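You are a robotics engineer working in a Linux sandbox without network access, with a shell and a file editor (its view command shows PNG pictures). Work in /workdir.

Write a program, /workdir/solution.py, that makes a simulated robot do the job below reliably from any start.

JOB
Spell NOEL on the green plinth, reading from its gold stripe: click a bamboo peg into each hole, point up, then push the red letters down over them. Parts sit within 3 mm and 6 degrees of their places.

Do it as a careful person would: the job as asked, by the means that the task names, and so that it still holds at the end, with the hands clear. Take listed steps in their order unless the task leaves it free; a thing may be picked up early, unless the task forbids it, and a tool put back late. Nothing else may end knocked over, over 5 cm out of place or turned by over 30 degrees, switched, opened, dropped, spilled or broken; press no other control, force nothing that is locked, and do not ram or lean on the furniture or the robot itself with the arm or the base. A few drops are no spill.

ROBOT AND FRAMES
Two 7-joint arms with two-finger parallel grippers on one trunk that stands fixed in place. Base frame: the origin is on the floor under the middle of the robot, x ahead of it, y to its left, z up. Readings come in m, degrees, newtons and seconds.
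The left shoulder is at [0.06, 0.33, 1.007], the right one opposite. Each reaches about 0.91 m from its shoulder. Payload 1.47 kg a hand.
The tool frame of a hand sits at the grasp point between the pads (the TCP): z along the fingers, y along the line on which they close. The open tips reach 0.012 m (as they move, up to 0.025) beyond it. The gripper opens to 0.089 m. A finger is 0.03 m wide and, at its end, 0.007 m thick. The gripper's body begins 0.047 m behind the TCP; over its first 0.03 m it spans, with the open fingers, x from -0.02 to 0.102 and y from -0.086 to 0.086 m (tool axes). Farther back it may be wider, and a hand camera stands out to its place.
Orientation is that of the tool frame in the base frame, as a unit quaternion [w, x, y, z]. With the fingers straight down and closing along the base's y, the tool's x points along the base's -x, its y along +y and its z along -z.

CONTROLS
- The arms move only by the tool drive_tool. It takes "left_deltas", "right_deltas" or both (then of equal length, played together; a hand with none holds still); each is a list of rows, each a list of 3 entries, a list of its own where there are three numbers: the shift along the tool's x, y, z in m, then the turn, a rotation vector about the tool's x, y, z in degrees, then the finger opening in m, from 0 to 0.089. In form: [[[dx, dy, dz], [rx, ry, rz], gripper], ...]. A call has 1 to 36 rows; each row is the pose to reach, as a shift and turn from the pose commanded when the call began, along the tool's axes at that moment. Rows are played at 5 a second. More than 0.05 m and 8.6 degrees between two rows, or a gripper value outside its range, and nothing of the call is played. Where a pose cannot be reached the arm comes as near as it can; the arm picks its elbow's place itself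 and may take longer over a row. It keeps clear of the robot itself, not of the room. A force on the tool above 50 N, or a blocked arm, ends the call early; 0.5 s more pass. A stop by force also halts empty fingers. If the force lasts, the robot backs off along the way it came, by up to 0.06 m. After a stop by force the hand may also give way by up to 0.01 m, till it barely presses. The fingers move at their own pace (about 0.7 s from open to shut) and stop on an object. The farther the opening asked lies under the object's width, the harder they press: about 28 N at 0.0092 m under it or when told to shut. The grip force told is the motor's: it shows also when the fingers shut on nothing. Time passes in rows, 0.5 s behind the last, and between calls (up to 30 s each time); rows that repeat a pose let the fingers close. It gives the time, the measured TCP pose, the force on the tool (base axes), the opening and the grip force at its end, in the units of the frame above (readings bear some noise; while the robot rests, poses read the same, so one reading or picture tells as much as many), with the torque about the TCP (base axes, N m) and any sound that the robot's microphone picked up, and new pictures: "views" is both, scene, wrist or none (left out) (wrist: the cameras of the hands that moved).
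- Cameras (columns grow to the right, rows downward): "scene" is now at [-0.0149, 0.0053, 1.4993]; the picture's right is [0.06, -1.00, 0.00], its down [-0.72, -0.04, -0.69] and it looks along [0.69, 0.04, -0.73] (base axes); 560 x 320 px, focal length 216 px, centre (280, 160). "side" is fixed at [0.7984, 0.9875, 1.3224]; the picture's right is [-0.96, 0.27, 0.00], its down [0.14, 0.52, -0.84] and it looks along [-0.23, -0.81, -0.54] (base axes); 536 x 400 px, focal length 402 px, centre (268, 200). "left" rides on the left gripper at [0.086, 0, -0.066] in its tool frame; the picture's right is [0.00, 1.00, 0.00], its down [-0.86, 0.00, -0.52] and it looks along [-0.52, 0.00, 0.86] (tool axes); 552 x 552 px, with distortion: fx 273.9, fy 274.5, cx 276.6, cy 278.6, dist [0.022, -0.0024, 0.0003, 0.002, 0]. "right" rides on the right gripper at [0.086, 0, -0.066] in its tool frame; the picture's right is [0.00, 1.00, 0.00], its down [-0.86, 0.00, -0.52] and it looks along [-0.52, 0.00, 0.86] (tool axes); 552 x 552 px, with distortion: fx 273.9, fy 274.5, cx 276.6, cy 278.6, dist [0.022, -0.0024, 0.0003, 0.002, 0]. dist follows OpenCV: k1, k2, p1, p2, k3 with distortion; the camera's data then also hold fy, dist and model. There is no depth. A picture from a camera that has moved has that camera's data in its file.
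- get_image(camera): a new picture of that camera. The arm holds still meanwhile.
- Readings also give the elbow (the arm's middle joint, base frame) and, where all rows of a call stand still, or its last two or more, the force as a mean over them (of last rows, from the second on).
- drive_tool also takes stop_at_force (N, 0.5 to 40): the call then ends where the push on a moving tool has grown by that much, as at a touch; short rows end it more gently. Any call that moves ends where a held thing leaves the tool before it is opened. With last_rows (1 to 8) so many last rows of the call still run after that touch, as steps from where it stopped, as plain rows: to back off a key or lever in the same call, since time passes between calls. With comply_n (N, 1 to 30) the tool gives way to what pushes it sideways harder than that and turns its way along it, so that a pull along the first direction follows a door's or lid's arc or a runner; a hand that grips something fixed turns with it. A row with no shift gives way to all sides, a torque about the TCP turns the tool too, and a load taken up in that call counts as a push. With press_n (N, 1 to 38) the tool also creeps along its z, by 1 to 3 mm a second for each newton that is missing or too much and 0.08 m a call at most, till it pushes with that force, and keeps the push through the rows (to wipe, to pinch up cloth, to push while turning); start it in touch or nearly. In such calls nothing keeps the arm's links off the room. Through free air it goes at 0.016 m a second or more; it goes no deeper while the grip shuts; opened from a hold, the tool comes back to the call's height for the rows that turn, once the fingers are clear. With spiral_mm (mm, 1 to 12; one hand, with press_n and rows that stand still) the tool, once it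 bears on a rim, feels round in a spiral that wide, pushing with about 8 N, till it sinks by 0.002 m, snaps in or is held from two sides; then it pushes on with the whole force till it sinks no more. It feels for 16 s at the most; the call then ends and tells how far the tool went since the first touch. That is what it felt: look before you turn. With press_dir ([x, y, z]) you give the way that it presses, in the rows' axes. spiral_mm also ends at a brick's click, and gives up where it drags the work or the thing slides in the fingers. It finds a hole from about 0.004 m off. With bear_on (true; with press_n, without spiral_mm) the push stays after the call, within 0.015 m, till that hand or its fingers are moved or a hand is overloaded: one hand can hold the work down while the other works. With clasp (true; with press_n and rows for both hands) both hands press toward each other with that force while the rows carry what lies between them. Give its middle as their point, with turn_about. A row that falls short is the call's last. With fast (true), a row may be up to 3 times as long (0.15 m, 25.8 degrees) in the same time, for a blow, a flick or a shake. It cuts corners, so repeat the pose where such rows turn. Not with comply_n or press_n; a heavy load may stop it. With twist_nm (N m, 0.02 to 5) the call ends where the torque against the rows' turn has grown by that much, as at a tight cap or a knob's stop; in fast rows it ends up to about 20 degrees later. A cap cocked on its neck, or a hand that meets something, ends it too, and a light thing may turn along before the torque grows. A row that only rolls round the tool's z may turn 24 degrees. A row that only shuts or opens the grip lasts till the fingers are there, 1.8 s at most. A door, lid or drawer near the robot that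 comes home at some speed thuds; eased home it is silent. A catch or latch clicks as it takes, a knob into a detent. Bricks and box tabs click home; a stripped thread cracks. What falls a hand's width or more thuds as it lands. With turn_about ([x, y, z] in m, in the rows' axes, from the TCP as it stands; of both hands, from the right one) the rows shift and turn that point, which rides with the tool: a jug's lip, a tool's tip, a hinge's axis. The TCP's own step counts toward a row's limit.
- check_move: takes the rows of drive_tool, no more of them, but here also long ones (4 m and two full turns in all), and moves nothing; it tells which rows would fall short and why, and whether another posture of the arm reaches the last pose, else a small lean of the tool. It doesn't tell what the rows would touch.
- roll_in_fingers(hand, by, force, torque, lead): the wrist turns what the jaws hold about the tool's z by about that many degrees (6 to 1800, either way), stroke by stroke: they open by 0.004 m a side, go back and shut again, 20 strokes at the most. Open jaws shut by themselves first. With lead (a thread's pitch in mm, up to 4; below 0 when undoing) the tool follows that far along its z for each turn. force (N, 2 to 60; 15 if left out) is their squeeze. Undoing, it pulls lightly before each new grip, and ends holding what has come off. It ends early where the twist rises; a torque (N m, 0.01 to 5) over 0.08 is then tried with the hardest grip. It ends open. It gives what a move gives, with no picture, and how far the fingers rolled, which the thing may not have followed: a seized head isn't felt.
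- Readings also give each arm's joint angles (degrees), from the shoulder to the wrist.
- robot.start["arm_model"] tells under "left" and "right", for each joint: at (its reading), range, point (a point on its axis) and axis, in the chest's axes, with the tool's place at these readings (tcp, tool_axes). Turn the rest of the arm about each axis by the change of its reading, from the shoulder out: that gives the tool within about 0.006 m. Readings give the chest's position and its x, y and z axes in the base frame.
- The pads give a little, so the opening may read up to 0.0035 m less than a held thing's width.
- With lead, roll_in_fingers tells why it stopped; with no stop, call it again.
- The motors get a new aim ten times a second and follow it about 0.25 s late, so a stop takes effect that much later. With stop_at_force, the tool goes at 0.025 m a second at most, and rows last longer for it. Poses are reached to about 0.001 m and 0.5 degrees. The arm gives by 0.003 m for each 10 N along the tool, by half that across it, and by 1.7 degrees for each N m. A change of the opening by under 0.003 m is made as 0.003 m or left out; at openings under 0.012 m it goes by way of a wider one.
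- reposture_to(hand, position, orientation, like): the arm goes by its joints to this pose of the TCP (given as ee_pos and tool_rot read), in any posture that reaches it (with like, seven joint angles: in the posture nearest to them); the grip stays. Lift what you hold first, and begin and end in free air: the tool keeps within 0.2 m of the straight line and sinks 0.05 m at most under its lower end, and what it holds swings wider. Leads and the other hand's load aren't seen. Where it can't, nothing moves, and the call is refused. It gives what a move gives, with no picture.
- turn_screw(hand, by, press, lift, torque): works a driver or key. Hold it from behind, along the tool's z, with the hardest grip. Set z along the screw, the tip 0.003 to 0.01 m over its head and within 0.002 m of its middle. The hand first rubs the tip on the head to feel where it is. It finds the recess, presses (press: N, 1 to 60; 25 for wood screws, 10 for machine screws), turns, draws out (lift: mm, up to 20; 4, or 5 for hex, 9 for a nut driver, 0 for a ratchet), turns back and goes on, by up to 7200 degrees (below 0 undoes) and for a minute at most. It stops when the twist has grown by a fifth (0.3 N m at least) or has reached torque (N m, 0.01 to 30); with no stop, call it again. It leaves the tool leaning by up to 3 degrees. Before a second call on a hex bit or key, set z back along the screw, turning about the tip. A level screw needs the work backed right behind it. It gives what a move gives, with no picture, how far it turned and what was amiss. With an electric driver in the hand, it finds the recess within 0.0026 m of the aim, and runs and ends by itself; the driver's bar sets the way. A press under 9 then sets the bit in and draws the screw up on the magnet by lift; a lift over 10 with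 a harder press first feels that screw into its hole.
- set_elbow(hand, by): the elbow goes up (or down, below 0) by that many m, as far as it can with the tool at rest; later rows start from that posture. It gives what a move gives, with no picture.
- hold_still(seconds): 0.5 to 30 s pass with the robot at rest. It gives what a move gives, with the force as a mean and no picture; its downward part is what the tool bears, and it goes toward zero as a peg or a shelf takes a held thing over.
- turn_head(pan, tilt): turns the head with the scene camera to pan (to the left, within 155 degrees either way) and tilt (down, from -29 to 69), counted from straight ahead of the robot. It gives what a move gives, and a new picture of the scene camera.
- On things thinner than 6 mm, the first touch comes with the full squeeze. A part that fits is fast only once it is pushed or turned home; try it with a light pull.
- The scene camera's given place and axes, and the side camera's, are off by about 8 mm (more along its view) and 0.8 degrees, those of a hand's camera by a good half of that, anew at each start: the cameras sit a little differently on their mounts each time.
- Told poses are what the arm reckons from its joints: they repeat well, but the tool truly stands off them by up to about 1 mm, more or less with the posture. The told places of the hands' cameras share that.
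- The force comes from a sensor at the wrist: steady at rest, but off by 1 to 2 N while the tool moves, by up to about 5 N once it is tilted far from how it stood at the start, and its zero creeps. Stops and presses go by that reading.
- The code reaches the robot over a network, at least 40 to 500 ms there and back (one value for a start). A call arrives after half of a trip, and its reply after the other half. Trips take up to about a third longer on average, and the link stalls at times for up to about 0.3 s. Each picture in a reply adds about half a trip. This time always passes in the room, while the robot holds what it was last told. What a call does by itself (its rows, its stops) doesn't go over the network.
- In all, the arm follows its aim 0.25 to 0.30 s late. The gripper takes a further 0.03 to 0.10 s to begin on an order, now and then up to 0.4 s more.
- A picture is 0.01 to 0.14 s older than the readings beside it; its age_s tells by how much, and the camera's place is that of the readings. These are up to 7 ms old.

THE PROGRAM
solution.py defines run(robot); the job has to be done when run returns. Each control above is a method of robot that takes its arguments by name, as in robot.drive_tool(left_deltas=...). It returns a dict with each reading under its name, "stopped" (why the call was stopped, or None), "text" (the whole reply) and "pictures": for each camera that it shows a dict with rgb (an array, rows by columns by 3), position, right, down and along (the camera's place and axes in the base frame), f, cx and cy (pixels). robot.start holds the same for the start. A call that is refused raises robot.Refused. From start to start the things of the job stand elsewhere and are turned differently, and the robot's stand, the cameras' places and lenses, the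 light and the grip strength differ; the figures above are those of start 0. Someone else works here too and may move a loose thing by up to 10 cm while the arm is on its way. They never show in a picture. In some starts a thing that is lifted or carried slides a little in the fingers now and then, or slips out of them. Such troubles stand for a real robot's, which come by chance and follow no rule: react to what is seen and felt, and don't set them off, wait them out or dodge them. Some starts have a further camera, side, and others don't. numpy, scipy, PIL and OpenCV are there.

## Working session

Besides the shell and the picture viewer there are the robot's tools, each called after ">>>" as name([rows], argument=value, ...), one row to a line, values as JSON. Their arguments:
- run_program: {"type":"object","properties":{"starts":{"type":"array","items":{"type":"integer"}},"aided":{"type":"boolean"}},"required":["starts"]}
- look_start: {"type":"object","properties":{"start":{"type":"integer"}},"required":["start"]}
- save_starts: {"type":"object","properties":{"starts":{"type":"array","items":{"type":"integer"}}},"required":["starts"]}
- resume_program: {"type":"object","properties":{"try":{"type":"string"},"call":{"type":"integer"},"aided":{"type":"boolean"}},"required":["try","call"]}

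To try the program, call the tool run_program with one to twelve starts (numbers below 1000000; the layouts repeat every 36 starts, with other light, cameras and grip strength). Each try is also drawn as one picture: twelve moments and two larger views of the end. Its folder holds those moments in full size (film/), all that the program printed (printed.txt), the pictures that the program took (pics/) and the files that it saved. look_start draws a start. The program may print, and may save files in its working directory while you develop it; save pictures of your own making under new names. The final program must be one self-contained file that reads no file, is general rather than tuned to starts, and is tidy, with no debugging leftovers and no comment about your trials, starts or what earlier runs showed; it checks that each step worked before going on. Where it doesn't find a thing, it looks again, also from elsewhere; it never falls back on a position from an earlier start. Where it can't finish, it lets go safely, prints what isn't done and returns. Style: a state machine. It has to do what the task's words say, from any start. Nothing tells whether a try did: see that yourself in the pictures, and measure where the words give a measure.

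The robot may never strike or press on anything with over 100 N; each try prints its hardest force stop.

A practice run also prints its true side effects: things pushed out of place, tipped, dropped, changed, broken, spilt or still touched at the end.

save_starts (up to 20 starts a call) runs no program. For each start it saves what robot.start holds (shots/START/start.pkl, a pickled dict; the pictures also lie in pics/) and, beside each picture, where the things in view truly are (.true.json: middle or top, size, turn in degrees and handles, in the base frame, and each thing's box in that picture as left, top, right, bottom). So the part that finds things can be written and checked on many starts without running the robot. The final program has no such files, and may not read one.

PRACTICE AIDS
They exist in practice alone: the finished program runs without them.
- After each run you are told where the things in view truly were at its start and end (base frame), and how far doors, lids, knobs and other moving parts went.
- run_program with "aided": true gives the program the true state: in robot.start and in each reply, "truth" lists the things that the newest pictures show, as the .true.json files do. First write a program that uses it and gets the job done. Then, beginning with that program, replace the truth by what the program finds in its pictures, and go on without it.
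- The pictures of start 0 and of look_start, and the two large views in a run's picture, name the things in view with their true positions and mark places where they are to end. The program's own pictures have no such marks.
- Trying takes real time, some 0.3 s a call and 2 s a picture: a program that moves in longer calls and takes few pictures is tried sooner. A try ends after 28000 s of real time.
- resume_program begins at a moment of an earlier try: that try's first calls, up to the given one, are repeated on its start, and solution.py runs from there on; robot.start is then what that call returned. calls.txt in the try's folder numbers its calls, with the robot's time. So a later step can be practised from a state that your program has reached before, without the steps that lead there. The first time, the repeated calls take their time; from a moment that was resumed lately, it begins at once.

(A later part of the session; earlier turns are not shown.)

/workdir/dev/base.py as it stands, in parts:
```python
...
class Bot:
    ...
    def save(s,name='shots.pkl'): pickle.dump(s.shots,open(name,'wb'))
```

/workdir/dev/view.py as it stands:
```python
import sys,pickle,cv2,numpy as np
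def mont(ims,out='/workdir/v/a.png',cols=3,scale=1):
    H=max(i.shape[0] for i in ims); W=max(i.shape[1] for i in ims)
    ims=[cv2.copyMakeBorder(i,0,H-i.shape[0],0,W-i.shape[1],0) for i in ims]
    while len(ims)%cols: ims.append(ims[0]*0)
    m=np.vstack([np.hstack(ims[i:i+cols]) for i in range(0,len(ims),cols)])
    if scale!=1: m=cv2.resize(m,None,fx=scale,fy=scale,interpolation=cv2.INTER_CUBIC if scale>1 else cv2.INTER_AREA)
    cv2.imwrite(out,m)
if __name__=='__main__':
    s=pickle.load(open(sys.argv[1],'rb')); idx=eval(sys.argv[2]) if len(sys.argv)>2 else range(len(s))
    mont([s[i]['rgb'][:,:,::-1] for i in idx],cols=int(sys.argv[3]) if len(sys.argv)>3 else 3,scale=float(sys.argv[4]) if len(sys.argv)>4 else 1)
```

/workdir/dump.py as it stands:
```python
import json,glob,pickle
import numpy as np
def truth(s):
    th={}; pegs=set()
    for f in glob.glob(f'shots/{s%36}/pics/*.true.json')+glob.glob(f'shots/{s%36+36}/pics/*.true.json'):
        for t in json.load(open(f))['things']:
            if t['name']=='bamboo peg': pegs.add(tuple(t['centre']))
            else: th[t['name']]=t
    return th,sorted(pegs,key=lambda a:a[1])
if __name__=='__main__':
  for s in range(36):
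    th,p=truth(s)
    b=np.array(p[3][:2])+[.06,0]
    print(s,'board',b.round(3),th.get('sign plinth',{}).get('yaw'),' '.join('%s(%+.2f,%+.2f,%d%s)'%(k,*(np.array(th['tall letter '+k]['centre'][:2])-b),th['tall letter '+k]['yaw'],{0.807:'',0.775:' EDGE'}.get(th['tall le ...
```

```bash
cd /workdir; sed -n 341,674p src/j_job.py
```

```text
    def approach(self):
        """Bring the open hand before the thing, and see that the thing is still there."""
        scene, move, arm, thing = self.scene, self.move, self.move.arm, self.thing
        self.eyes.post_observer(move)
        arm.open_to(move.grasp.opening)
        try:
            travel(arm, move.ready, scene.relief(), move.trail[0])
        except Trouble:
            self.blame(move.pick)
            raise
        views = [self.eyes.picture(arm)]
        if not self.letters_stay(views):
            return State.CHOOSE
        before = scene.frame_of(thing)
        hold = AT_REST if isinstance(thing, Shape) or thing.rim is None else FAST if thing.hole is None else UPRIGHT
        if thing not in scene.seated and not self.measure(thing, views, hold):
            self.blame(move.pick)
            return State.CHOOSE
        distance, angle = apart(before, scene.frame_of(thing))
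        if distance > 6 * MM or angle > 6:
            return State.CHOOSE
        move.source = replace(move.source, frame=scene.frame_of(thing) @ inverse(before) @ move.source.frame)
        if not arm.can_follow(move.path):
            self.blame(move.drop)
            return State.CHOOSE
        if move.grasp.opening:
            return State.GRIP
        return State.PRESS_PEG if isinstance(thing, Peg) else State.PRESS_LETTER

    def grip(self):
        """Reach around the thing and shut the fingers."""
        move, arm = self.move, self.move.arm
        self.eyes.views = []
        try:
            if isinstance(self.thing, Peg) and not self.thing.standing:
                arm.move(glide_through([arm.commanded, move.ready, raised(move.pick, 3 * MM)], 0.01), stop_at_force=6)
                arm.touch_down(raised(arm.commanded, -5 * MM), 2)
                if move.grasp.sidle:
                    start = raised(arm.commanded, 0.7 * MM)
                    wall = start @ pose(X * move.grasp.sidle)
                    arm.drive([start, *glide(start, wall, step=MM), wall], touching=True, stop_at_force=2)
            else:
                arm.move(glide_through([arm.commanded, move.ready, move.pick], 0.01), stop_at_force=6)
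            arm.open_to(0.0)
            if not self.has_hold():
                raise Trouble(f'the fingers shut to {arm.width / MM:.0f} mm')
        except Trouble:
            self.blame(move.pick)
            arm.open_to(move.grasp.opening)
            arm.move_to(backed(arm.commanded, move.grasp.run_up))
            self.scene.lose(self.thing)
            raise
        self.holding = True
        if self.thing in self.scene.seated:
            return State.PRESS_LETTER
        return State.SINK_PEG if isinstance(self.thing, Peg) and self.thing.hole is not None else State.CARRY

    def has_hold(self):
        grasp = self.move.grasp
        return 0.6 * grasp.width < self.move.arm.width < grasp.span + 2 * MM

    def carry(self):
        """Take the thing to where it is checked before it is put in its place."""
        move = self.move
        if isinstance(self.thing, Peg):
            self.thing.rim = None
        move.arm.move([*glide_through(move.way_out, 0.01), *move.carry])
        return State.CHECK_GRIP

    def measure_slip(self, views):
        """How the held letter has moved between the pads, in the tool's frame; a slide is most likely downward."""
        arm, grasp, thing = self.move.arm, self.move.grasp, self.thing
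        evidence, tool = self.scene.evidence(views, thing), arm.tool
        held = np.diag([1, min(arm.width / grasp.span, 1), 1, 1]) @ inverse(grasp.tool)
        pivot = pose(Z * (finger_reach(arm.width) - 0.012))
        hold = (stiffness((1, MM, 1), (0.7, 25, 0.7), tool[:3, :3])
                + stiffness((4 * MM, 4 * MM, 0.02), (180,) * 3, pivot=(tool @ (pivot - held))[:3, 3]))
        frame = evidence.refine(thing, tool @ held, hold)
        if not evidence.fits(thing, frame, thing.tolerance / 2):
            slips = [pivot @ pose(np.array([x, 0, z]) * MM, rot(Y, angle)) @ inverse(pivot)
                     for angle in (0, -20, 20, -45, 45, -80, 80) for x, z in ((0, 0), (0, 18), (18, 0), (-18, 0))]
            frame = evidence.best(thing, [frame, *(tool @ slips @ held)], hold)
        if not evidence.fits(thing, frame, thing.tolerance):
            print(f'The {thing.name} in the hand is not seen well.')
            return np.eye(4)
        slip = inverse(tool) @ frame @ inverse(held)
        return pose(slip[:3, 3] * [1, 0, 1], rot(Y, turn_of(slip)[1]))

    def present_grasp(self):
        """The grasp as it is now.  A small slide of a letter, which the pictures overrate, only corrects the aim."""
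        grasp, thing = self.move.grasp, self.thing
        if not self.has_hold():
            raise Trouble(f'the {thing.name} has left the fingers')
        if isinstance(thing, Peg):
            return grasp
        tool = grasp.tool @ inverse(self.measure_slip([self.eyes.picture(each) for each in self.arms]))
        self.eyes.views = []
        moved = apply(grasp.tool @ inverse(tool), thing.foot) - thing.foot
        if np.linalg.norm(moved) < 6 * MM and apart(tool, grasp.tool)[1] < 5:
            return replace(grasp, tool=pose(moved * [-0.6, -0.6, 0]) @ grasp.tool)
        print(f'The {thing.name} has slid in the fingers.')
        return replace(grasp, tool=tool)

    def check_grip(self):
        """See how the thing sits in the fingers, and plan anew if it has slid."""
        move, grasp = self.move, self.present_grasp()
        distance, angle = apart(grasp.tool, move.grasp.tool)
        if distance > 4 * MM or angle > 1 or not move.arm.is_at(move.way_in[0], 6 * MM):
            return self.replan_in_hand(grasp) if self.may_repeat('replan', 5) else State.PUT_AWAY
        move.grasp = grasp
        if move.target.hole is not None:
            return State.AIM_PEG
        return State.PUSH_LETTER if move.target.home else State.SET_DOWN

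    def aim_peg(self):
        """See the peg's foot and its hole in one picture, and correct the grasp by what is amiss.

        Along the line of sight the picture tells nothing; there the foot's height does, once it has been felt.
        If the fingers or a letter hide the foot, the hole is sought by touch alone.
        """
        move, arm, peg, scene = self.move, self.move.arm, self.thing, self.scene
        view, frame = self.eyes.picture(arm), arm.tool @ inverse(move.grasp.tool)
        self.eyes.views = []
        foot, hole = apply(frame, peg.foot), apply(scene.plinth, HOLES[move.target.hole])
        sight = unit(foot - view.camera[:3, 3])
        tries = self.tries[self.tries['move'], 'enter']
        if slant_of(-sight) < 32 or view.sample(grown(view.red > 0, 6), foot) > 0:
            last, now = self.PEG_TRIES.take([max(tries - 1, 0), tries], axis=0, mode='wrap')
            move.grasp = replace(move.grasp, tool=pose(now - last) @ move.grasp.tool)
            return State.ENTER_HOLE
        seen_foot, as_foot = locate_end(view, foot, frame[:3, 2], FOOT, 0.012)
        if as_foot < 0.82:
            print('The peg has slid far in the fingers.')
            return State.PUT_AWAY
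        seen_hole, as_hole = locate_hole(view, hole)
        astray = (seen_hole - hole) * (as_hole > 0.8)
        if np.linalg.norm(astray) > 5 * MM:
            scene.shift(astray)
            move.target = replace(move.target, frame=pose(astray) @ move.target.frame)
            astray = 0
        spread = np.diag([9, 9, 0.25] if tries else [1.5, 1.5, 1])
        across = np.eye(3) - np.outer(sight, sight)
        shift = spread @ across @ np.linalg.solve(across @ spread @ across + 0.1 * np.eye(3),
                                                  across @ (seen_foot - foot - astray))
        swing = np.cross(shift, Z) @ arm.tool[:3, 1]
        swing = math.degrees((swing - np.clip(swing, *np.array([-1, 1]) * (1.5 if tries else 3) * MM)) / 0.026)
        frame = pose(foot + shift, rot(arm.tool[:3, 1], swing)) @ pose(-foot) @ frame
        move.grasp = replace(move.grasp, tool=inverse(frame) @ arm.tool)
        return State.ENTER_HOLE

    def peg_depth(self):
        """How far the foot of the peg in the hand is under the plinth's top."""
        return self.scene.top - apply(self.move.arm.tool @ inverse(self.move.grasp.tool), self.thing.foot)[2]

    def enter_hole(self):
        """Lower the peg gently; where it meets the plinth's top, feel round for the hole, and then aim again."""
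        move, arm = self.move, self.move.arm
        arm.move_to(raised(move.way_in[0], -6 * MM), step=0.005)
        lag = (arm.commanded - arm.tool)[:3, 3] * [1, 1, 0]
        arm.touch_down(pose(lag) @ move.drop, 3)
        if self.peg_depth() < 2.5 * MM:
            arm.press(4, 3, self.SPIRAL)
        if 2.5 * MM < self.peg_depth() < 5 * MM:
            arm.press(7, 1.5, self.STILL[:6])
        if self.peg_depth() > 4.5 * MM:
            return State.SINK_PEG
        move.grasp = replace(move.grasp, tool=raised(move.grasp.tool, -self.peg_depth()))
        arm.drive(glide(arm.commanded, raised(arm.commanded, 5 * MM), step=0.003), touching=True)
        arm.move_to(move.way_in[0], step=0.005)
        if self.may_repeat('enter', len(self.PEG_TRIES) - 1):
            return State.AIM_PEG
        print('The peg does not go into its hole.')
        return State.PUT_AWAY

    def sink_peg(self):
        """Take the peg down to where it has to click, rocking it if it jams.  Drawn out, it would lift the plinth."""
        move, arm, peg, scene = self.move, self.move.arm, self.thing, self.scene
        for stirring in (self.STILL[:6], self.ROCKING, self.ROCKING * [-1.3, 1]):
            if self.peg_depth() < 0.009 and arm.tool[2, 3] > move.drop[2, 3] + MM:
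                arm.press(7, 2.5 if stirring.any() else 1.5, stirring)
        peg.hole, peg.rim = move.target.hole, scene.top
        peg.frame = scene.in_hole(peg.hole, min(self.peg_depth(), 0.013))
        return State.PRESS_PEG if move.target.home else State.LET_GO

    def press_peg(self):
        """Press a peg that stands in its hole until it clicks; it does so only while nothing pushes it aside."""
        move, arm, peg = self.move, self.move.arm, self.thing
        clicks = arm.clicks
        if not self.holding:
            arm.move_to(raised(move.pick, 8 * MM), step=0.008)
            if not arm.touch_down(raised(move.pick, move.drop[2, 3] - move.pick[2, 3] - 5 * MM), 2)['stopped']:
                self.scene.lose(peg)
                arm.move_to(move.ready, step=0.01)
                raise Trouble('the fingers do not meet the peg')
        for give, stirring in ((1.5, self.STILL), (4, self.ROCKING)):
            if arm.clicks == clicks:
                arm.press(20 if self.holding else 25, give, stirring)
        depth = self.peg_depth()
        if not self.holding:
            arm.press(1, 1.5, self.STILL[:8])
        peg.clicked |= arm.clicks > clicks or not self.holding and depth > HOLE_DEPTH - MM
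        peg.home = peg.clicked or not self.may_try(('press', peg.hole), 6)
        peg.frame = self.scene.in_hole(peg.hole, HOLE_DEPTH if peg.home else min(depth, 0.012))
        self.pegs_inspected = False
        return State.LET_GO

    def push_down(self, drop):
        """Push a letter down to a pose of the tool, and tell how far it stays short; a mere jolt doesn't end it."""
        arm = self.move.arm
        arm.move_to(raised(drop, 0.026))
        goal = pose((arm.commanded - arm.tool)[:3, 3] * [1, 1, 0]) @ raised(drop, -3 * MM)
        for push in range(4):
            arm.drive(glide(arm.commanded, goal, step=0.004), touching=True, stop_at_force=12)
            short = arm.tool[2, 3] - drop[2, 3]
            if short < 4 * MM or push and short > self.ON_POINTS or arm.read('contact_force')[2] > 18:
                break
        return short

    def push_letter(self):
        """Push the letter down over its pegs; while their points miss its holes, try a little to each side."""
        move, arm, shape = self.move, self.move.arm, self.thing
        arm.move(glide_through([arm.commanded, *move.way_in[:-1]], 0.02))
        for aside in self.LETTER_TRIES:
            short = self.push_down(pose(self.scene.plinth[:3, :3] @ aside) @ move.drop)
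            if 5 * MM < short < self.ON_POINTS:
                arm.press(15, 3, self.STILL[:8])
                short = arm.tool[2, 3] - move.drop[2, 3]
            if short < 0.012:
                self.scene.put(shape, move.target.frame)
                self.scene.seated.add(shape)
                return State.LET_GO
        print(f'The {shape.name} does not go down over its pegs.')
        self.blame(move.drop)
        arm.move(glide_through([arm.commanded, *move.way_in[-2::-1]], 0.01))
        if not self.may_try((shape, 'push'), 1):
            self.tries[shape, 'push'], self.pegs_inspected = 0, False
            self.unsure_ends.update([shape] * (len(shape.look_alikes) > 1))
        return self.replan_in_hand(self.present_grasp())

    def press_letter(self):
        """Press a letter that is on its pegs right down, and ease its top over to where it belongs."""
        move, arm, shape, scene = self.move, self.move.arm, self.thing, self.scene
        self.askew.discard(shape)
        drift = 0 * Z
        if not self.holding:
            drift = (scene.nearest_seat(shape) - move.source.frame)[:3, 3] * [1, 1, 0]
            arm.move_to(raised(move.pick, 8 * MM), step=0.008)
            arm.touch_down(raised(move.pick, -0.01), 2)
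        arm.press(15, 3, self.STILL, drift)
        arm.press(1, 1.5, self.STILL[:6])
        return State.LET_GO

    def set_down(self):
        """Lower the thing until it rests on the board."""
        move, arm = self.move, self.move.arm
        arm.move_to(raised(move.drop, 0.012), step=0.006, stop_at_force=4)
        arm.touch_down(raised(move.drop, -3 * MM), 3)
        self.scene.put(self.thing, move.target.frame)
        return State.LET_GO

    def let_go(self):
        """Open, draw back, and see how the thing has come to rest."""
        move, arm, thing = self.move, self.move.arm, self.thing
        arm.open_to(move.grasp.opening)
        self.holding = False
        arm.move_to(backed(arm.commanded, move.grasp.run_up), step=0.015)
        if isinstance(thing, Shape):
            views = [self.eyes.picture(each) for each in self.arms]
            if self.measure(thing, views, ANYHOW if move.target.home else AT_REST) and move.target.home:
                self.scene.put(thing, self.scene.nearest_seat(thing))
            self.letters_stay(views)
        elif thing.hole is None:
            self.measure(thing, [self.eyes.picture(arm)], AT_REST)
        return State.CHOOSE

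    # ------------------------------------------------------------------------ when things go wrong

    def recover(self):
        """Go on with what is still in the hand; what has left it has to be found again."""
        if not self.holding:
            return State.CHOOSE
        if self.thing in self.scene.seated:
            return State.LET_GO
        if self.has_hold() and self.may_repeat('recover', 3):
            return self.replan_in_hand(self.present_grasp())
        return State.PUT_AWAY

    def put_away(self):
        """Take what is in the hand to a free part of the board, and let go of it there."""
        scene, arm, grasp = self.scene, self.move.arm, self.move.grasp
        if self.has_hold() and self.may_repeat('put away', 1):
            body = np.vstack([hand_points(round(arm.width, 3)), apply(inverse(grasp.tool), self.thing.sparse)])
            relief = scene.relief(self.thing)
            for spot in scene.free_spots(self.thing):
                goal = pose(spot - Z * (body @ arm.commanded[2, :3]).min() + Z * 0.02, arm.commanded[:3, :3])
                path = next(routes(arm, arm.commanded, goal, body, relief), None)
                if path is not None and len(arm.model.follow(arm.posture, [*path, raised(goal, -0.03)])):
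                    arm.move(path)
                    break
        self.empty_hand()
        return State.CHOOSE

    def empty_hand(self):
        """Lower what is in the hand until it touches something, and let go there."""
        if self.holding:
            arm, grasp = self.move.arm, self.move.grasp
            self.holding = False
            self.scene.put(self.thing, arm.tool @ inverse(grasp.tool))
            self.scene.lose(self.thing)
            self.eyes.views = []
            if self.has_hold():
                floor = raised(arm.commanded, self.scene.top + TABLE - arm.commanded[2, 3])
                arm.drive(glide(arm.commanded, floor, step=0.005), touching=True, stop_at_force=3)
                arm.open_to(grasp.opening)
                arm.move_to(backed(arm.commanded, grasp.run_up))

    def finish(self):
        """Take the hands clear, and tell what isn't done."""
        for step in (self.empty_hand, *(functools.partial(self.eyes.park, arm) for arm in self.arms)):
            try:
                step()
            except (Trouble, self.robot.Refused) as trouble:
                print(f'FINISH: {trouble}')
        filled = [peg.hole for peg in self.scene.pegs if peg.clicked]
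        undone = [f'no peg is clicked into hole {hole + 1}' for hole in range(len(HOLES)) if hole not in filled]
        undone += [f'the {shape.name} is not on its pegs' for shape in LETTERS if shape not in self.scene.seated]
        undone += [f'the {shape.name} does not sit quite right' for shape in LETTERS if shape in self.askew]
        print('Not done: ' + '; '.join(undone) + '.' if undone else 'NOEL stands on its pegs.')
        return State.DONE


def run(robot):
    Job(robot).run()
```

```bash
cd /workdir; cat src/c_view.py; cat dev/harness.py; cat dev/tape.py; cat build.sh
```

```text
# ---------------------------------------------------------------------------- pictures

class View:
    """An undistorted picture with its camera, and what the robot hides of it."""

    def __init__(self, picture, arms, carrier=None):
        self.carrier = carrier
        self.told = pose(picture['position'], Rotation.from_matrix(
            np.array([picture['right'], picture['down'], picture['along']]).T).as_matrix())
        self.focal = np.array([picture['f'], picture.get('fy', picture['f'])])
        self.centre = np.array([picture['cx'], picture['cy']]) - 0.5
        rgb = np.ascontiguousarray(picture['rgb'])
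        if 'dist' in picture:
            matrix = np.vstack([np.c_[np.diag(self.focal), self.centre], Z])
            maps = cv2.initUndistortRectifyMap(matrix, np.array(picture['dist']), None, matrix,
                                               rgb.shape[1::-1], cv2.CV_32FC1)
            rgb = cv2.remap(rgb, *maps, cv2.INTER_CUBIC, borderMode=cv2.BORDER_REPLICATE)
        self.rgb = cv2.GaussianBlur(rgb.astype(np.float32), (0, 0), 0.7)
        self.shape = rgb.shape[:2]
        self.arms = [(arm is carrier, arm.tool, arm.width, arm.links) for arm in arms]

    @property
    def camera(self):
        return self.told @ self.carrier.mount_error if self.carrier else self.told

    def project(self, points, camera=None):
        """Pixels of points; those behind the camera land far outside the picture."""
        camera = self.camera if camera is None else camera
        seen = (points - camera[:3, 3]) @ camera[:3, :3]
        pixels = seen[..., :2] / np.maximum(seen[..., 2:], 1e-3) * self.focal + self.centre
        return np.where(seen[..., 2:] > 1e-3, np.clip(pixels, -5000, 5000), -5000)

    def scale_at(self, points):
        """Pixels per metre at these points."""
        return self.focal[0] / np.maximum(self.depths(points), 0.02)

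    def on_level(self, pixels, height):
        """Where the rays of pixels meet a level plane."""
        camera = self.camera
        rays = np.c_[(pixels - self.centre) / self.focal, np.ones(len(pixels))] @ camera[:3, :3].T
        return camera[:3, 3] + rays * ((height - camera[2, 3]) / np.minimum(rays[:, 2:], -1e-3))

    def sample(self, image, points, outside=0.0):
        """Values of an image of this view's size at the pixels of points."""
        return sample(np.asarray(image, np.float32), self.project(points), outside)

    def sees(self, points):
        return self.sample(self.hidden, points, outside=1) < 0.5

    def cover(self, blocks):
        """Mask of what convex solids, each given by its corners, cover of the picture."""
        mask = np.zeros(self.shape, np.uint8)
        for corners in blocks:
            points = skin(corners, 0.04)
            points = points[self.depths(points) > 0.015]
            if len(points) > 2:
                cv2.fillConvexPoly(mask, cv2.convexHull(np.rint(self.project(points)).astype(np.int32)), 1)
        return mask

    def recalibrated(self):
        for name in ('hidden', 'red', 'bamboo', 'pale'):
            self.__dict__.pop(name, None)

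    def depths(self, points):
        camera = self.camera
        return (points - camera[:3, 3]) @ camera[:3, 2]

    def hidden(self):
        mask = np.zeros(self.shape, np.uint8)
        for own, tool, width, links in self.arms:
            parts = finger_blocks(width) + ([] if own else HAND_BODY)
            mask |= cv2.dilate(self.cover([apply(tool, part) for part in parts]), disc(7 if own else 3))
            if own:
                mask[-110:] = 1
                continue
            for start, end in itertools.pairwise(links[:4]):
                for point in np.linspace(start, end, 12):
                    if self.scale_at(point) < self.focal[0] / 0.08:
                        cv2.circle(mask, np.rint(self.project(point)).astype(int).tolist(),
                                   int(0.075 * self.scale_at(point)), 1, -1)
        return mask > 0

    def green(self):
        red, green, blue = np.moveaxis(self.rgb, 2, 0)
        return (green > 1.25 * red + 2) & (green > 1.05 * blue)

    def wood(self):
        red, green, blue = np.moveaxis(self.rgb, 2, 0)
        return (red > 1.03 * green) & (red < 1.8 * green) & (green > 1.14 * blue) & (red > 25)

    def yellow(self):
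        """Yellowness, the same in light and shadow: white < table < board < bamboo < gold."""
        return np.log((self.rgb[..., :2].min(2).clip(0) + 4) / (self.rgb[..., 2].clip(0) + 4))

    @property
    def warmth(self):
        """Red against green: bamboo < board < rack, each of them more so in shadow."""
        return np.log((self.rgb[..., 0].clip(0) + 4) / (self.rgb[..., 1].clip(0) + 4))

    def red(self):
        """From 1 on the letters' red to -1 on other colours, and 0 where the picture can't tell."""
        red, others = self.rgb[..., 0], self.rgb[..., 1:].max(2)
        redness = np.clip((red - 1.9 * others - 4) / (0.3 * red + 4), -1, 1)
        doubt = np.where(self.hidden, 0, np.where(grown(self.green, 1), 0.3, 1))
        return np.where(redness < 0, redness * doubt, redness).astype(np.float32)

    def bamboo(self):
        """The same for the colour of the pegs; the plinth's shaded wall is as yellow, but less warm."""
        yellower, warmer = self.yellow - self.carrier.board_yellow, self.warmth - self.carrier.board_warmth
        gold = grown(cv2.blur(yellower, (3, 3)) > 0.42, 2)
        likeness = np.clip((yellower - np.clip(warmer, -0.02, 0.12) - 0.06) / 0.03, -1, warmer > 0.4 * yellower - 0.09)
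        likeness = cv2.morphologyEx(likeness, cv2.MORPH_CLOSE, disc(2))
        unsure = gold | (likeness < 0) & (self.hidden | grown(self.red > 0, 1))
        return np.where(unsure, 0, likeness).astype(np.float32)

    def pale(self):
        """The same for white, grey and black, which belong to neither the table nor the kit."""
        pale = (self.yellow < self.carrier.board_yellow - 0.2) & ~self.green
        return np.where(self.hidden | grown(self.red > 0, 1), 0, 2 * pale - 1).astype(np.float32)


def grown(mask, radius):
    return cv2.dilate(mask.astype(np.uint8), disc(radius)) > 0


def disc(radius):
    return cv2.getStructuringElement(cv2.MORPH_ELLIPSE, (2 * radius + 1,) * 2)


def sample(image, pixels, outside=0.0):
    """Interpolated values of a float32 image at an array of pixels of any shape."""
    flat = pixels.reshape(-1, 2).astype(np.float32)
    padded = np.pad(flat, ((0, -len(flat) % 256 if len(flat) else 256), (0, 0))).reshape(-1, 256, 2)
    values = cv2.remap(image, padded, None, cv2.INTER_LINEAR, borderValue=(outside,) * 3)
    return values.reshape(-1, *image.shape[2:])[:len(flat)].reshape(pixels.shape[:-1] + image.shape[2:])


def level_grid(xs, ys, height):
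    return np.stack(np.broadcast_arrays(xs[:, None], ys[None], height), -1)




# ======================================================================== DEV HARNESS
import builtins, pickle, time, traceback, zlib, sys
class Tape:
    def __init__(s, robot, log):
        s.robot, s.start, s.Refused, s.log = robot, robot.start, robot.Refused, log
        s.f = open('tape.pkl', 'wb'); s.keep('start', {}, robot.start); s.n = 0; s.truth = {}; s.pegs = []; s.note(robot.start)
    def keep(s, name, args, reply):
        pickle.dump((name, args, reply), s.f); s.f.flush()
    def note(s, r):
        for t in r.get('truth') or []:
            s.truth[t['name']] = t
        if r.get('truth'): s.pegs = [t for t in r['truth'] if t['name'] == 'bamboo peg']
    def __getattr__(s, name):
        def call(**args):
            s.n += 1
            try: r = getattr(s.robot, name)(**args)
            except s.robot.Refused as e:
                s.keep(name, args, str(e)); s.log(f'    [{s.n}] {name} REFUSED {e}'); raise
            s.keep(name, args, r); s.note(r)
            extra = {k[-9:]: (r[k][11:90] if k == 'stopped' else r[k]) for k in r if k in ('stopped', 'heard') and r[k] or 'went since' in k or 'fall short' in k}
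            if extra: s.log(f'    [{s.n}] {name} {extra}')
            return r
        return call
def instrument(job, tape, log):
    mm = lambda v: (np.asarray(v) * 1e3).round(1).tolist()
    def versus(thing, frame):
        if isinstance(thing, Shape):
            t = tape.truth.get('tall letter ' + thing.name.lower())
            return t and f"err {mm(frame[:3, 3] - t['centre'])} yaw {heading_of(frame[:3, 0]):.0f}/{t['yaw']} tilt {slant_of(frame[:3, 2]):.0f}/{t['tilt']}"
        c = apply(frame, -Z * .019)
        if tape.pegs:
            t = min(tape.pegs, key=lambda t: np.linalg.norm(c - t['centre']))
            return f"err {mm(c - t['centre'])} tilt {slant_of(frame[:3, 2]):.0f}/{t['tilt']}" + (f" yaw {t.get('yaw')}" if t['tilt'] > 45 else '')
    for st in State:
        if st is State.DONE: continue
        def wrap(f, st=st):
            def g():
                t0, n = time.process_time(), tape.n
                log(f"{job.readings['time_s']:.0f}s [{n}] {st.name}")
                nxt = f(); m = job.move; cpu = time.process_time() - t0
                if cpu > 3: log(f'    cpu {cpu:.1f}')
                if st is State.SURVEY: log('    plinth', mm(job.scene.plinth[:3, 3]), heading_of(job.scene.plinth[:3, 0]).round(2), 'pegs', len(job.scene.pegs), tape.truth.get('sign plinth', {}).get('centre'))
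                if st in (State.FIND_LETTERS, State.CHECK_ENDS, State.INSPECT_SIGN):
                    for k, fr in job.scene.letters.items(): log('   ', k.name, mm(job.scene.local(fr[:3, 3])), versus(k, fr))
                if st is State.LET_GO and job.thing in job.scene.letters:
                    fr = job.scene.letters[job.thing]; log('    after', mm(apply(inverse(job.scene.plinth @ job.thing.seat), fr[:3, 3])), versus(job.thing, fr), job.thing in job.scene.seated)
                if st is State.FIND_PEGS:
                    for p in job.scene.pegs:
                        if p.rim is None: log('    loose', mm(job.scene.local(p.frame[:3, 3])), 'heading %.0f' % heading_of(p.frame[:3, 2]), versus(p, p.frame))
                if st is State.AIM_PEG and m and job.holding: log('    aimed', versus(job.thing, m.arm.tool @ inverse(m.grasp.tool)))
                if st in (State.ENTER_HOLE, State.SINK_PEG, State.PRESS_PEG) and job.thing: log('    depth %.1f' % (job.peg_depth() * 1e3), 'clicked' * bool(job.thing.clicked), 'thumb' * (not job.holding), 'tool %.0f' % slant_of(-m.arm.tool[:3, 2]), versus(job.thing, m.arm.tool @ inverse(m.grasp.tool)))
                if st in (State.PUSH_LETTER, State.PRESS_LETTER, State.SET_DOWN): log('    off', mm(m.arm.tool[:3, 3] - m.drop[:3, 3]), m.arm.read('contact_force'), 'w', mm(m.arm.width))
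                if st is State.GRIP: log('    w', mm(m.arm.width))
                if m and (st is State.CHOOSE or nxt is State.CARRY and st is not State.GRIP):
                    d = lambda T: '%d/%d' % (slant_of(-T[:3, 2]), m.arm.model.roll(T))
                    log(f"    MOVE {getattr(job.thing, 'name', 'peg')} {m.arm.side} {'' if m.grasp.seats else 'W '}{d(m.pick)} > {d(m.drop)} from {mm(job.scene.local(m.source.frame[:3, 3]))} to {mm(job.scene.local(m.target.frame[:3, 3]))} lean {slant_of(m.target.frame[:3, 2]):.0f} rows {len(m.carry)}")
                return nxt
            return g
        setattr(job, st.name.lower(), wrap(getattr(job, st.name.lower())))
    slip0, measure0, carry0, choose0 = job.measure_slip, job.measure, job.carry, job.choose
    def slip(views):
        s = slip0(views); m = job.move; fr = m.arm.tool @ s @ inverse(m.grasp.tool); nom = m.arm.tool @ inverse(m.grasp.tool)
        log('    slip foot', mm(apply(fr, job.thing.foot) - apply(nom, job.thing.foot)), 'angle %.1f' % turn_of(s)[1], 'fit', versus(job.thing, fr), 'nominal', versus(job.thing, nom)); return s
    def measure(thing, views, hold):
        ev = job.scene.evidence(views, thing); fr = ev.refine(thing, job.scene.frame_of(thing), hold); mf = ev.misfit(thing, fr)
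        log('    measure', thing.name, 'misfit', mf if mf is None else round(mf, 3), versus(thing, fr)); return measure0(thing, views, hold)
    rng = np.random.default_rng(zlib.crc32(tape.start['pictures']['scene']['rgb'].tobytes()) if 'scene' in tape.start['pictures'] else 1); dropped = collections.Counter()
    def carry():
        m, kind = job.move, getattr(job.thing, 'name') == 'peg'; chance, most = DROPS[kind]
        if len(m.source.way) and rng.random() < chance and dropped[kind] < most:
            dropped[kind] += 1; path = [*glide_through(m.way_out, 0.01), *glide_through([m.way_out[-1], *m.carry], 0.01)]; n = rng.integers(3, len(path) + 1)
            if kind: job.thing.rim = None
            m.arm.move(path[:n]); log('  !! FORCED DROP', job.thing.name, n, len(path)); m.arm.open_to(min(m.grasp.opening + .03, .089)); m.arm.robot.hold_still(seconds=.5); m.arm.move_to(raised(m.arm.commanded, .045)) if kind else m.arm.move_to(backed(m.arm.commanded, .1)); m.arm.open_to(0.); raise Trouble('forced drop')
        return carry0()
    def choose():
        if job.readings['time_s'] > CAP: log('  !! TIME CAP'); return State.FINISH
        if PEGS_ONLY and job.pegs_inspected and all(p.home for p in job.scene.pegs) and len(job.scene.pegs) == 7: return State.FINISH
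        return choose0()
    push0 = job.push_letter
    def push():
        m = job.move
        if rng.random() < SKEW:
            k = rng.choice([-1, 1]); log('  !! SKEW', job.thing.name)
            f = m.target.frame
            m.target = replace(m.target, frame=f @ pose(rotation=rot(Z, 11 * k)) if job.thing.name == 'O' else raised(job.scene.leaning(f, 4 * k), .009))
        return push0()
    job.measure_slip, job.measure, job.carry, job.choose, job.push_letter = slip, measure, carry, choose, push
    def spy(name):
        f = globals()[name]
        def g(view, at, *a):
            r = f(view, at, *a); log('   ', name, mm(r[0] - at), '%.3f' % r[1]); return r
        globals()[name] = g
    spy('locate_end'); spy('locate_hole')
SKEW, CAP, PEGS_ONLY, DROPS = 0, 1500, False, {True: (0, 0), False: (0, 0)}
def run(robot):
    global print
    out = open('log.txt', 'w'); said = []
    def log(*a): builtins.print(*a, file=out, flush=True)
    def print(*a): log('  !!', *a); said.append(' '.join(map(str, a))[:110])
    tape = Tape(robot, log); job = Job(tape); instrument(job, tape, log)
    if 'scene' not in tape.start['pictures']:
        job.tries[State.FIND_PLINTH] = 1
        for a in job.arms: a.opening = a.width; a.move_to(raised(a.commanded, .03))
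    try: job.run()
    except Exception: log(traceback.format_exc()); said.append(traceback.format_exc()[-300:])
    builtins.print(f"t={job.readings['time_s']:.0f} calls={tape.n}", ' | '.join(said[-8:]))
from lib import *
def read(tag):
    f=open(glob.glob(f'/workdir/runs/{tag}/tape.pkl')[0],'rb'); T=[]
    while True:
        try: T.append(pickle.load(f))
        except EOFError: return T
class Rec:
    def __init__(s,tag,upto=10**6):
        s.T=read(tag); rd=dict(s.T[0][2]); s.arms=[Arm(None,rd,h) for h in('left','right')]; s.V={}; s.rd=rd
        for n,(name,args,r) in enumerate(s.T[:upto+1]):
            if isinstance(r,dict) and name!='check_move': rd.update(r)
            if name=='get_image':
                a=s.arms[args['camera']=='right']; v=View(r['pictures'][a.side],s.arms,a); v.truth=r.get('truth',[]); v.n=n; v.tools=[x.tool for x in s.arms]; v.widths=[x.width for x in s.arms]; s.V[n]=v
        s.TP=true_plinth(int(tag.split('start')[1])); V=list(s.V.values())[:12]
        s.S=[(v,*m[:2]) for v in V if (m:=match_holes(v,s.TP))]; s.P,s.res=calibrate(s.S,s.TP,s.arms); [v.recalibrated() for v in V]
    def letter(s,v,k):
        for t in v.truth:
            if t['name']=='tall letter '+k.name.lower(): return pose(t['centre'],rot(Z,t['yaw']))
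def tile(v,c,r,things=(),chan=None,size=260):
    im,M=crop(v,c,r,size)
    if chan:
        a=cv2.warpAffine(getattr(v,chan),M,(size,size)); im=cv2.cvtColor((128+120*a).astype(np.uint8),cv2.COLOR_GRAY2BGR)
    for k,f,col in things:
        for piece in k.pieces:
            p=v.project(apply(f,piece))@M[:,:2].T+M[:,2]; cv2.polylines(im,[cv2.convexHull(np.rint(p*16).astype(np.int32))],True,col,1,cv2.LINE_AA,4)
    cv2.putText(im,str(getattr(v,'n','')),(3,14),0,.5,(255,255,255),1); return im
#!/bin/bash
# usage: build.sh [dev]
cd /workdir; cat src/*.py > solution.py; [ "$1" = dev ] && cat dev/harness.py $2 >> solution.py
mkdir -p backup; cp solution.py backup/$(date +%d_%H%M%S).py; python -m py_compile solution.py && wc -l solution.py
```

```bash
cd /workdir; awk 'NR>=250' runs/040_start237/calls.txt | cut -c1-110 | grep -v get_image | head -5; ls runs/040_start237/pics/*.png | wc -l;  ls runs/040_start237/pics/*.png | xargs -n1 basename | tr '\n' ' '; cat runs/040_start237/pics/507_right.json
```

```text
250 539.7 s hold_still
251 542.2 s drive_tool
252 543.7 s hold_still
253 545.2 s drive_tool
254 546.9 s drive_tool
84
000_left.png 000_right.png 000_scene.png 000_side.png 002_left.png 006_left.png 009_left.png 012_left.png 018_left.png 023_left.png 026_right.png 028_right.png 031_right.png 035_right.png 040_right.png 045_right.png 048_right.png 050_right.png 056_right.png 064_left.png 070_left.png 083_left.png 096_left.png 103_left.png 116_left.png 129_left.png 134_left.png 149_left.png 164_left.png 170_left.png 181_left.png 196_left.png 201_left.png 212_left.png 231_right.png 236_right.png 246_right.png 256_right.png 263_right.png 273_right.png 285_right.png 299_right.png 304_right.png 314_right.png 331_left.png 335_right.png 340_right.png 346_left.png 347_right.png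 352_left.png 353_right.png 360_left.png 368_left.png 369_right.png 385_left.png 386_right.png 389_left.png 394_left.png 395_right.png 403_left.png 404_right.png 412_right.png 417_left.png 418_right.png 424_left.png 425_right.png 431_left.png 436_left.png 437_right.png 449_left.png 450_right.png 455_left.png 463_left.png 464_right.png 470_left.png 471_right.png 478_right.png 484_left.png 485_right.png 493_left.png 494_right.png 499_left.png 502_left.png 507_right.png {"position": [0.5745, -0.1309, 0.9547], "right": [-0.5872, 0.8094, 0.0051], "down": [0.1534, 0.1051, 0.9826], "along": [0.7947, 0.5778, -0.1858], "f": 273.9, "cx": 276.6, "cy": 278.6, "fy": 274.5, "dist": [0.022, -0.0024, 0.0003, 0.002, 0], "model": "radial", "age_s": 0.049}
```

```bash
cd /workdir; python3 -c "
from PIL import Image, ImageDraw
names='035_right 040_right 045_right 048_right 050_right 056_right 386_right 404_right 412_right 417_left 418_right 424_left 425_right 431_left 436_left 437_right 449_left 450_right 499_left 502_left'.split()
o=Image.new('RGB',(5*320,4*320))
for i,n in enumerate(names):
    a=Image.open(f'runs/040_start237/pics/{n}.png').convert('RGB').resize((320,320),Image.LANCZOS); ImageDraw.Draw(a).text((4,4),n,fill=(255,255,0)); o.paste(a,(i%5*320,i//5*320))
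o.save('/tmp/m237.png')
"; cat dev/lib.py
```

```text
import glob,sys,os,pickle,time
sys.path.insert(0,'/workdir'); sys.path.insert(0,'/workdir/dev')
for _f in sorted(glob.glob('/workdir/src/*.py')): exec(compile(open(_f).read(),_f,'exec'))
from view import mont
os.chdir('/workdir')
from dump import truth
def start(s): return pickle.load(open(f'/workdir/shots/{s}/start.pkl','rb'))
def true_plinth(s):
    th,p=truth(s); return pose([p[3][0]+.12,p[3][1],.776],rot(Z,-90))
def load(tag):
    d=pickle.load(open(glob.glob(f'runs/{tag}*/shots.pkl')[0],'rb')); V=[]
    arms=None
    for s in d['shots']:
        if arms is None:
            rd=dict(s['rd']); arms={h:Arm(None,rd,h) for h in('left','right')}
            for h in arms: arms[h].mount_error=d['mounts'][h]
        rd.update(s['rd']); v=View(s['pic'],list(arms.values()),arms.get(s['cam'])); v.tag=s['tag']; V.append(v)
    return d,V
SETS=['012_start0']+['013_start%d'%s for s in(46,49,57,58,61,68)]
def crop(v,c,r=.08,size=220,gamma=.7):
    p=v.project(np.array(c)); k=size/2/(r*v.scale_at(np.array(c)))
    M=np.array([[k,0,size/2-k*p[0]],[0,k,size/2-k*p[1]]])
    im=cv2.warpAffine(v.rgb,M,(size,size),flags=cv2.INTER_CUBIC); return (255*(im.clip(0,255)/255)**gamma)[:,:,::-1].astype(np.uint8).copy(),M
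```

View /tmp/m237.png

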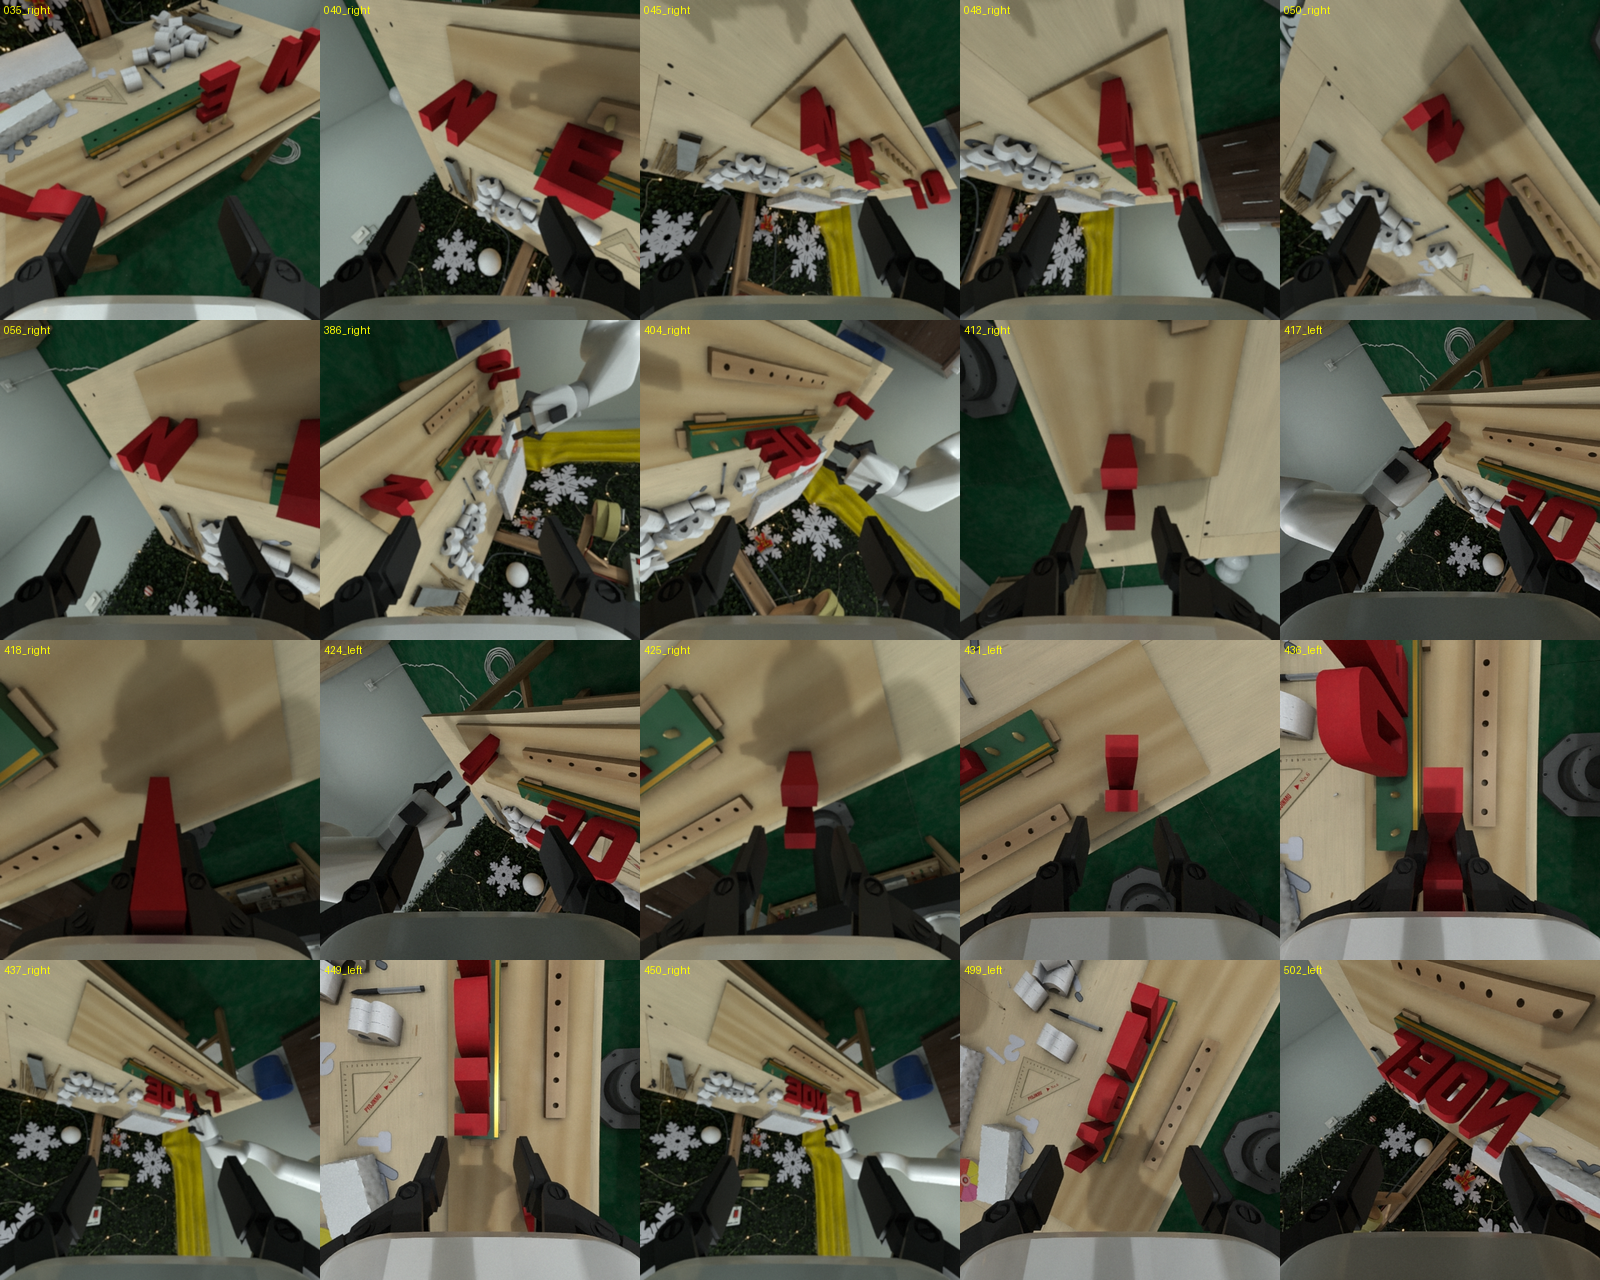

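```bash
cd /workdir; cp solution.py /workdir/backup/final_v1.py; cat > dev/o_short.py <<'E'
CAP = 85
E
./build.sh dev dev/o_short.py; cat src/d_plinth.py | sed -n 1,106p; sed -n 1,60p src/h_plans.py
```

```text
2613 solution.py
# ---------------------------------------------------------------------------- the plinth

BOARD, TABLE = -0.024, -0.036          # their levels, from the plinth's top
USUAL_TOP = 0.776                      # where the search for the plinth's top begins
HOLES = np.array([[x * MM, 0, 0] for x in (-148, -98, -41, 21, 53, 101, 142)])


def spot_plinth(views):
    """A rough pose of the plinth: a green bar of its size on a wooden ground."""
    cell = 0.005
    grid = level_grid(np.arange(0.3, 1.1, cell), np.arange(-0.7, 0.7, cell), USUAL_TOP)
    green, wood = (np.max([view.sample(getattr(view, colour), grid) for view in views], 0)
                   for colour in ('green', 'wood'))
    unseen = ~np.any([view.sees(grid) for view in views], 0)
    offsets = level_grid(*[np.arange(-45, 46) * cell] * 2, 0.0)
    best, found = 0.1, None
    for yaw in range(-180, 0, 6):
        along, across = np.abs(offsets @ rot(Z, yaw))[..., :2].transpose(2, 0, 1)
        bar = (along < 0.175) & (across < 0.026)
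        ground = (along < 0.21) & (across < 0.075) & ~((along < 0.185) & (across < 0.04))
        score = (cv2.filter2D(np.maximum(green, 0.2 * unseen), -1, bar / bar.sum())
                 - cv2.filter2D(1.5 * green + 1 - np.maximum(wood, 0.7 * unseen), -1, ground / ground.sum()))
        if score.max() > best:
            best, found = score.max(), pose(grid.reshape(-1, 3)[score.argmax()], rot(Z, yaw))
    return found


def dark_spots(view):
    """Middles of the round dark spots on green, in pixels."""
    green = view.rgb[..., 1]
    ground = cv2.morphologyEx(green, cv2.MORPH_CLOSE, np.ones((31, 31), np.uint8))
    count, labels, boxes, middles = cv2.connectedComponentsWithStats((green < 0.6 * ground).astype(np.uint8))
    spots = []
    for label in range(1, count):
        left, top, width, height, area = boxes[label]
        if area < 8 or max(width, height) > 30 or area < 0.5 * width * height or min(left, top) < 5:
            continue
        window = np.s_[top - 5:top + height + 5, left - 5:left + width + 5]
        spot = (labels[window] == label).astype(np.uint8)
        ring = cv2.dilate(spot, disc(4)) > cv2.dilate(spot, disc(2))
        if view.green[window][ring].mean() > 0.85 and not view.hidden[window][spot > 0].any():
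            spots.append(middles[label])
    return np.array(spots).reshape(-1, 2)


def match_holes(view, near):
    """Lay the row of holes over a view's dark spots, with the gold stripe in front of it.

    Gives the numbers of the holes seen, their pixels and the plinth's pose, or None.
    """
    pixels = dark_spots(view)
    spots = view.on_level(pixels, near[2, 3])
    close = np.linalg.norm(spots - near[:3, 3], axis=1) < 0.3
    pixels, spots = pixels[close], spots[close]
    best, match = 3.0, None
    for a, b in itertools.permutations(spots, 2):
        for i, j in itertools.combinations(range(len(HOLES)), 2):
            stretch = np.linalg.norm(b - a) / (HOLES[j, 0] - HOLES[i, 0])
            if j - i < 2 or abs(stretch - 1) > 0.15:
                continue
            middle = a - unit(b - a) * stretch * HOLES[i, 0]
            gaps = np.linalg.norm(middle + HOLES[:, None, :1] * stretch * unit(b - a) - spots, axis=2)
            hit = gaps.min(1) < 4 * MM
            score = (1 - gaps.min(1)[hit] / 0.01).sum() - 4 * abs(stretch - 1) \
                - 5 * np.linalg.norm(middle - near[:3, 3])
            if score > best:
                camera = view.camera[:3, 3]
                plinth = pose(camera + (middle - camera) / stretch, rot(Z, heading_of(b - a)))
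                front, back = (view.sample(view.yellow, apply(plinth, HOLES + side * Y)) for side in (-0.025, 0.025))
                if (front - back).mean() > 0.1:
                    best, match = score, (np.flatnonzero(hit), pixels[gaps.argmin(1)[hit]], plinth)
    return match


def calibrate(sightings, plinth, arms):
    """Fit the plinth's pose and the mounts of the hand cameras to sightings of the holes.

    Each picture may also have been taken a little off the pose that its arm reckoned.
    """
    spread = np.r_[np.tile([0.004, 0.004, 0.008, 0.007, 0.007, 0.007], len(arms)),
                   np.tile([0.0005] * 3 + [0.001] * 3, len(sightings))]

    def unpack(values):
        errors = [nudge(six) for six in values[4:].reshape(-1, 6)]
        return plinth @ nudge([*values[:3], 0, 0, values[3]]), dict(zip(arms, errors)), errors[len(arms):]

    def misses(values):
        frame, mounts, strays = unpack(values)
        gaps = [view.project(apply(frame, HOLES[numbers]), view.told @ mounts[view.carrier] @ stray) - pixels
                for (view, numbers, pixels), stray in zip(sightings, strays)]
        return np.r_[np.vstack(gaps).ravel() / 0.25, values[4:] / spread]

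    fit = least_squares(misses, np.zeros(4 + len(spread)), x_scale=0.005)
    fit = least_squares(misses, fit.x, x_scale=0.005, loss='soft_l1', f_scale=3, max_nfev=8)
    frame, mounts, _ = unpack(fit.x)
    board = apply(frame, level_grid(np.arange(-0.3, 0.3, 0.01), np.array([-0.16, -0.08, -0.06]), BOARD))
    for arm in arms:
        arm.mount_error = mounts[arm]
        arm.board_yellow, arm.board_warmth = np.median(np.vstack(
            [view.sample(np.dstack([view.yellow, view.warmth]), board)[view.sample(view.wood, board) > 0.9]
             for view, _, _ in sightings if view.carrier is arm]), 0)
    for view, _, _ in sightings:
        view.recalibrated()
    return frame, 0.25 * np.median(np.abs(fit.fun[:-len(spread)]))


# ---------------------------------------------------------------------------- grasps

@dataclass(eq=False)
class Grasp:
    """A way to hold a thing."""

    tool: np.ndarray       # in the thing's frame
    span: float            # the thing's size between the pads
    width: float           # what is left of it in the grip
    opening: float         # for coming and leaving
    run_up: float          # from where the hand comes, back along the fingers
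    cost: float
    seats: bool = True     # whether the thing can be pushed home in it
    sidle: float = 0.0     # how far the open hand then feels its way along the tool's x

    @property
    def body(self):
        """The room that the hand needs to come, shut and leave."""
        return swept_hand(round(self.opening, 3), round(self.width, 3))


@functools.lru_cache(None)
def swept_hand(opening, width):
    return np.vstack([hand_points(width), hand_points(opening), hand_points(opening)[::2] - Z * 0.03])


FOAM_SQUASH = 0.585
PAD_HALF_WIDTH, PAD_LENGTH, PALM = 0.015, 0.042, 0.043


def letter_grasps_from(shape, closing, fingers):
    """The best few grasps of a letter for a direction of closing and of the fingers."""
    turn = np.c_[np.cross(closing, fingers), closing, fingers]
    across, between, deep = (shape.surface @ turn).T
    ahead, options = np.flatnonzero(np.abs(fingers) > 0.01), []
    for aside in np.linspace(-48, 48, 25) * MM:
        corners = (aside + np.array([[-1], [1]]) * PAD_HALF_WIDTH) * turn[ahead, 0] * np.sign(fingers[ahead])
        inside_far_faces = ((LETTER_SIZE[ahead] / 2 - 4 * MM - corners) / np.abs(fingers[ahead])).min()
        for tip in min(inside_far_faces, deep.min() + PALM + 0.025) - np.array([0, 0.012, 0.024]):
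            lane = (np.abs(across - aside) < PAD_HALF_WIDTH + 5 * MM) & (deep < tip + 5 * MM)
            pads = (np.abs(across - aside) < PAD_HALF_WIDTH) & (np.abs(deep - tip + PAD_LENGTH / 2) < PAD_LENGTH / 2)
            if pads.any():
                low, high = between[lane].min(), between[lane].max()
                area = min((between[pads] < low + MM).sum(), (between[pads] > high - MM).sum()) * 2.5 ** 2
                width = FOAM_SQUASH * (high - low)
                tool = pose(turn @ [aside, (low + high) / 2, tip - finger_reach(width)], turn)
                lever = np.hypot(across[pads].mean() - across.mean(), deep[pads].mean() - deep.mean())
                cost = 1.5 * max(0, 1 - area / 800) + lever / 0.1 + 5 * max(0, tip - deep.min() - 0.05)
                if area > 300:
                    options.append(Grasp(tool, high - low, width, min(high - low + 0.022, WIDE_OPEN),
                                         tip - deep.min() + 0.02, cost, seats=closing is Y))
    kept = []
    for grasp in sorted(options, key=lambda option: option.cost):
        if len(kept) < 3 and all(apart(grasp.tool, other.tool)[0] > 0.02 for other in kept):
            kept.append(grasp)
    return kept


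@functools.lru_cache(None)
def letter_grasps(shape):
```

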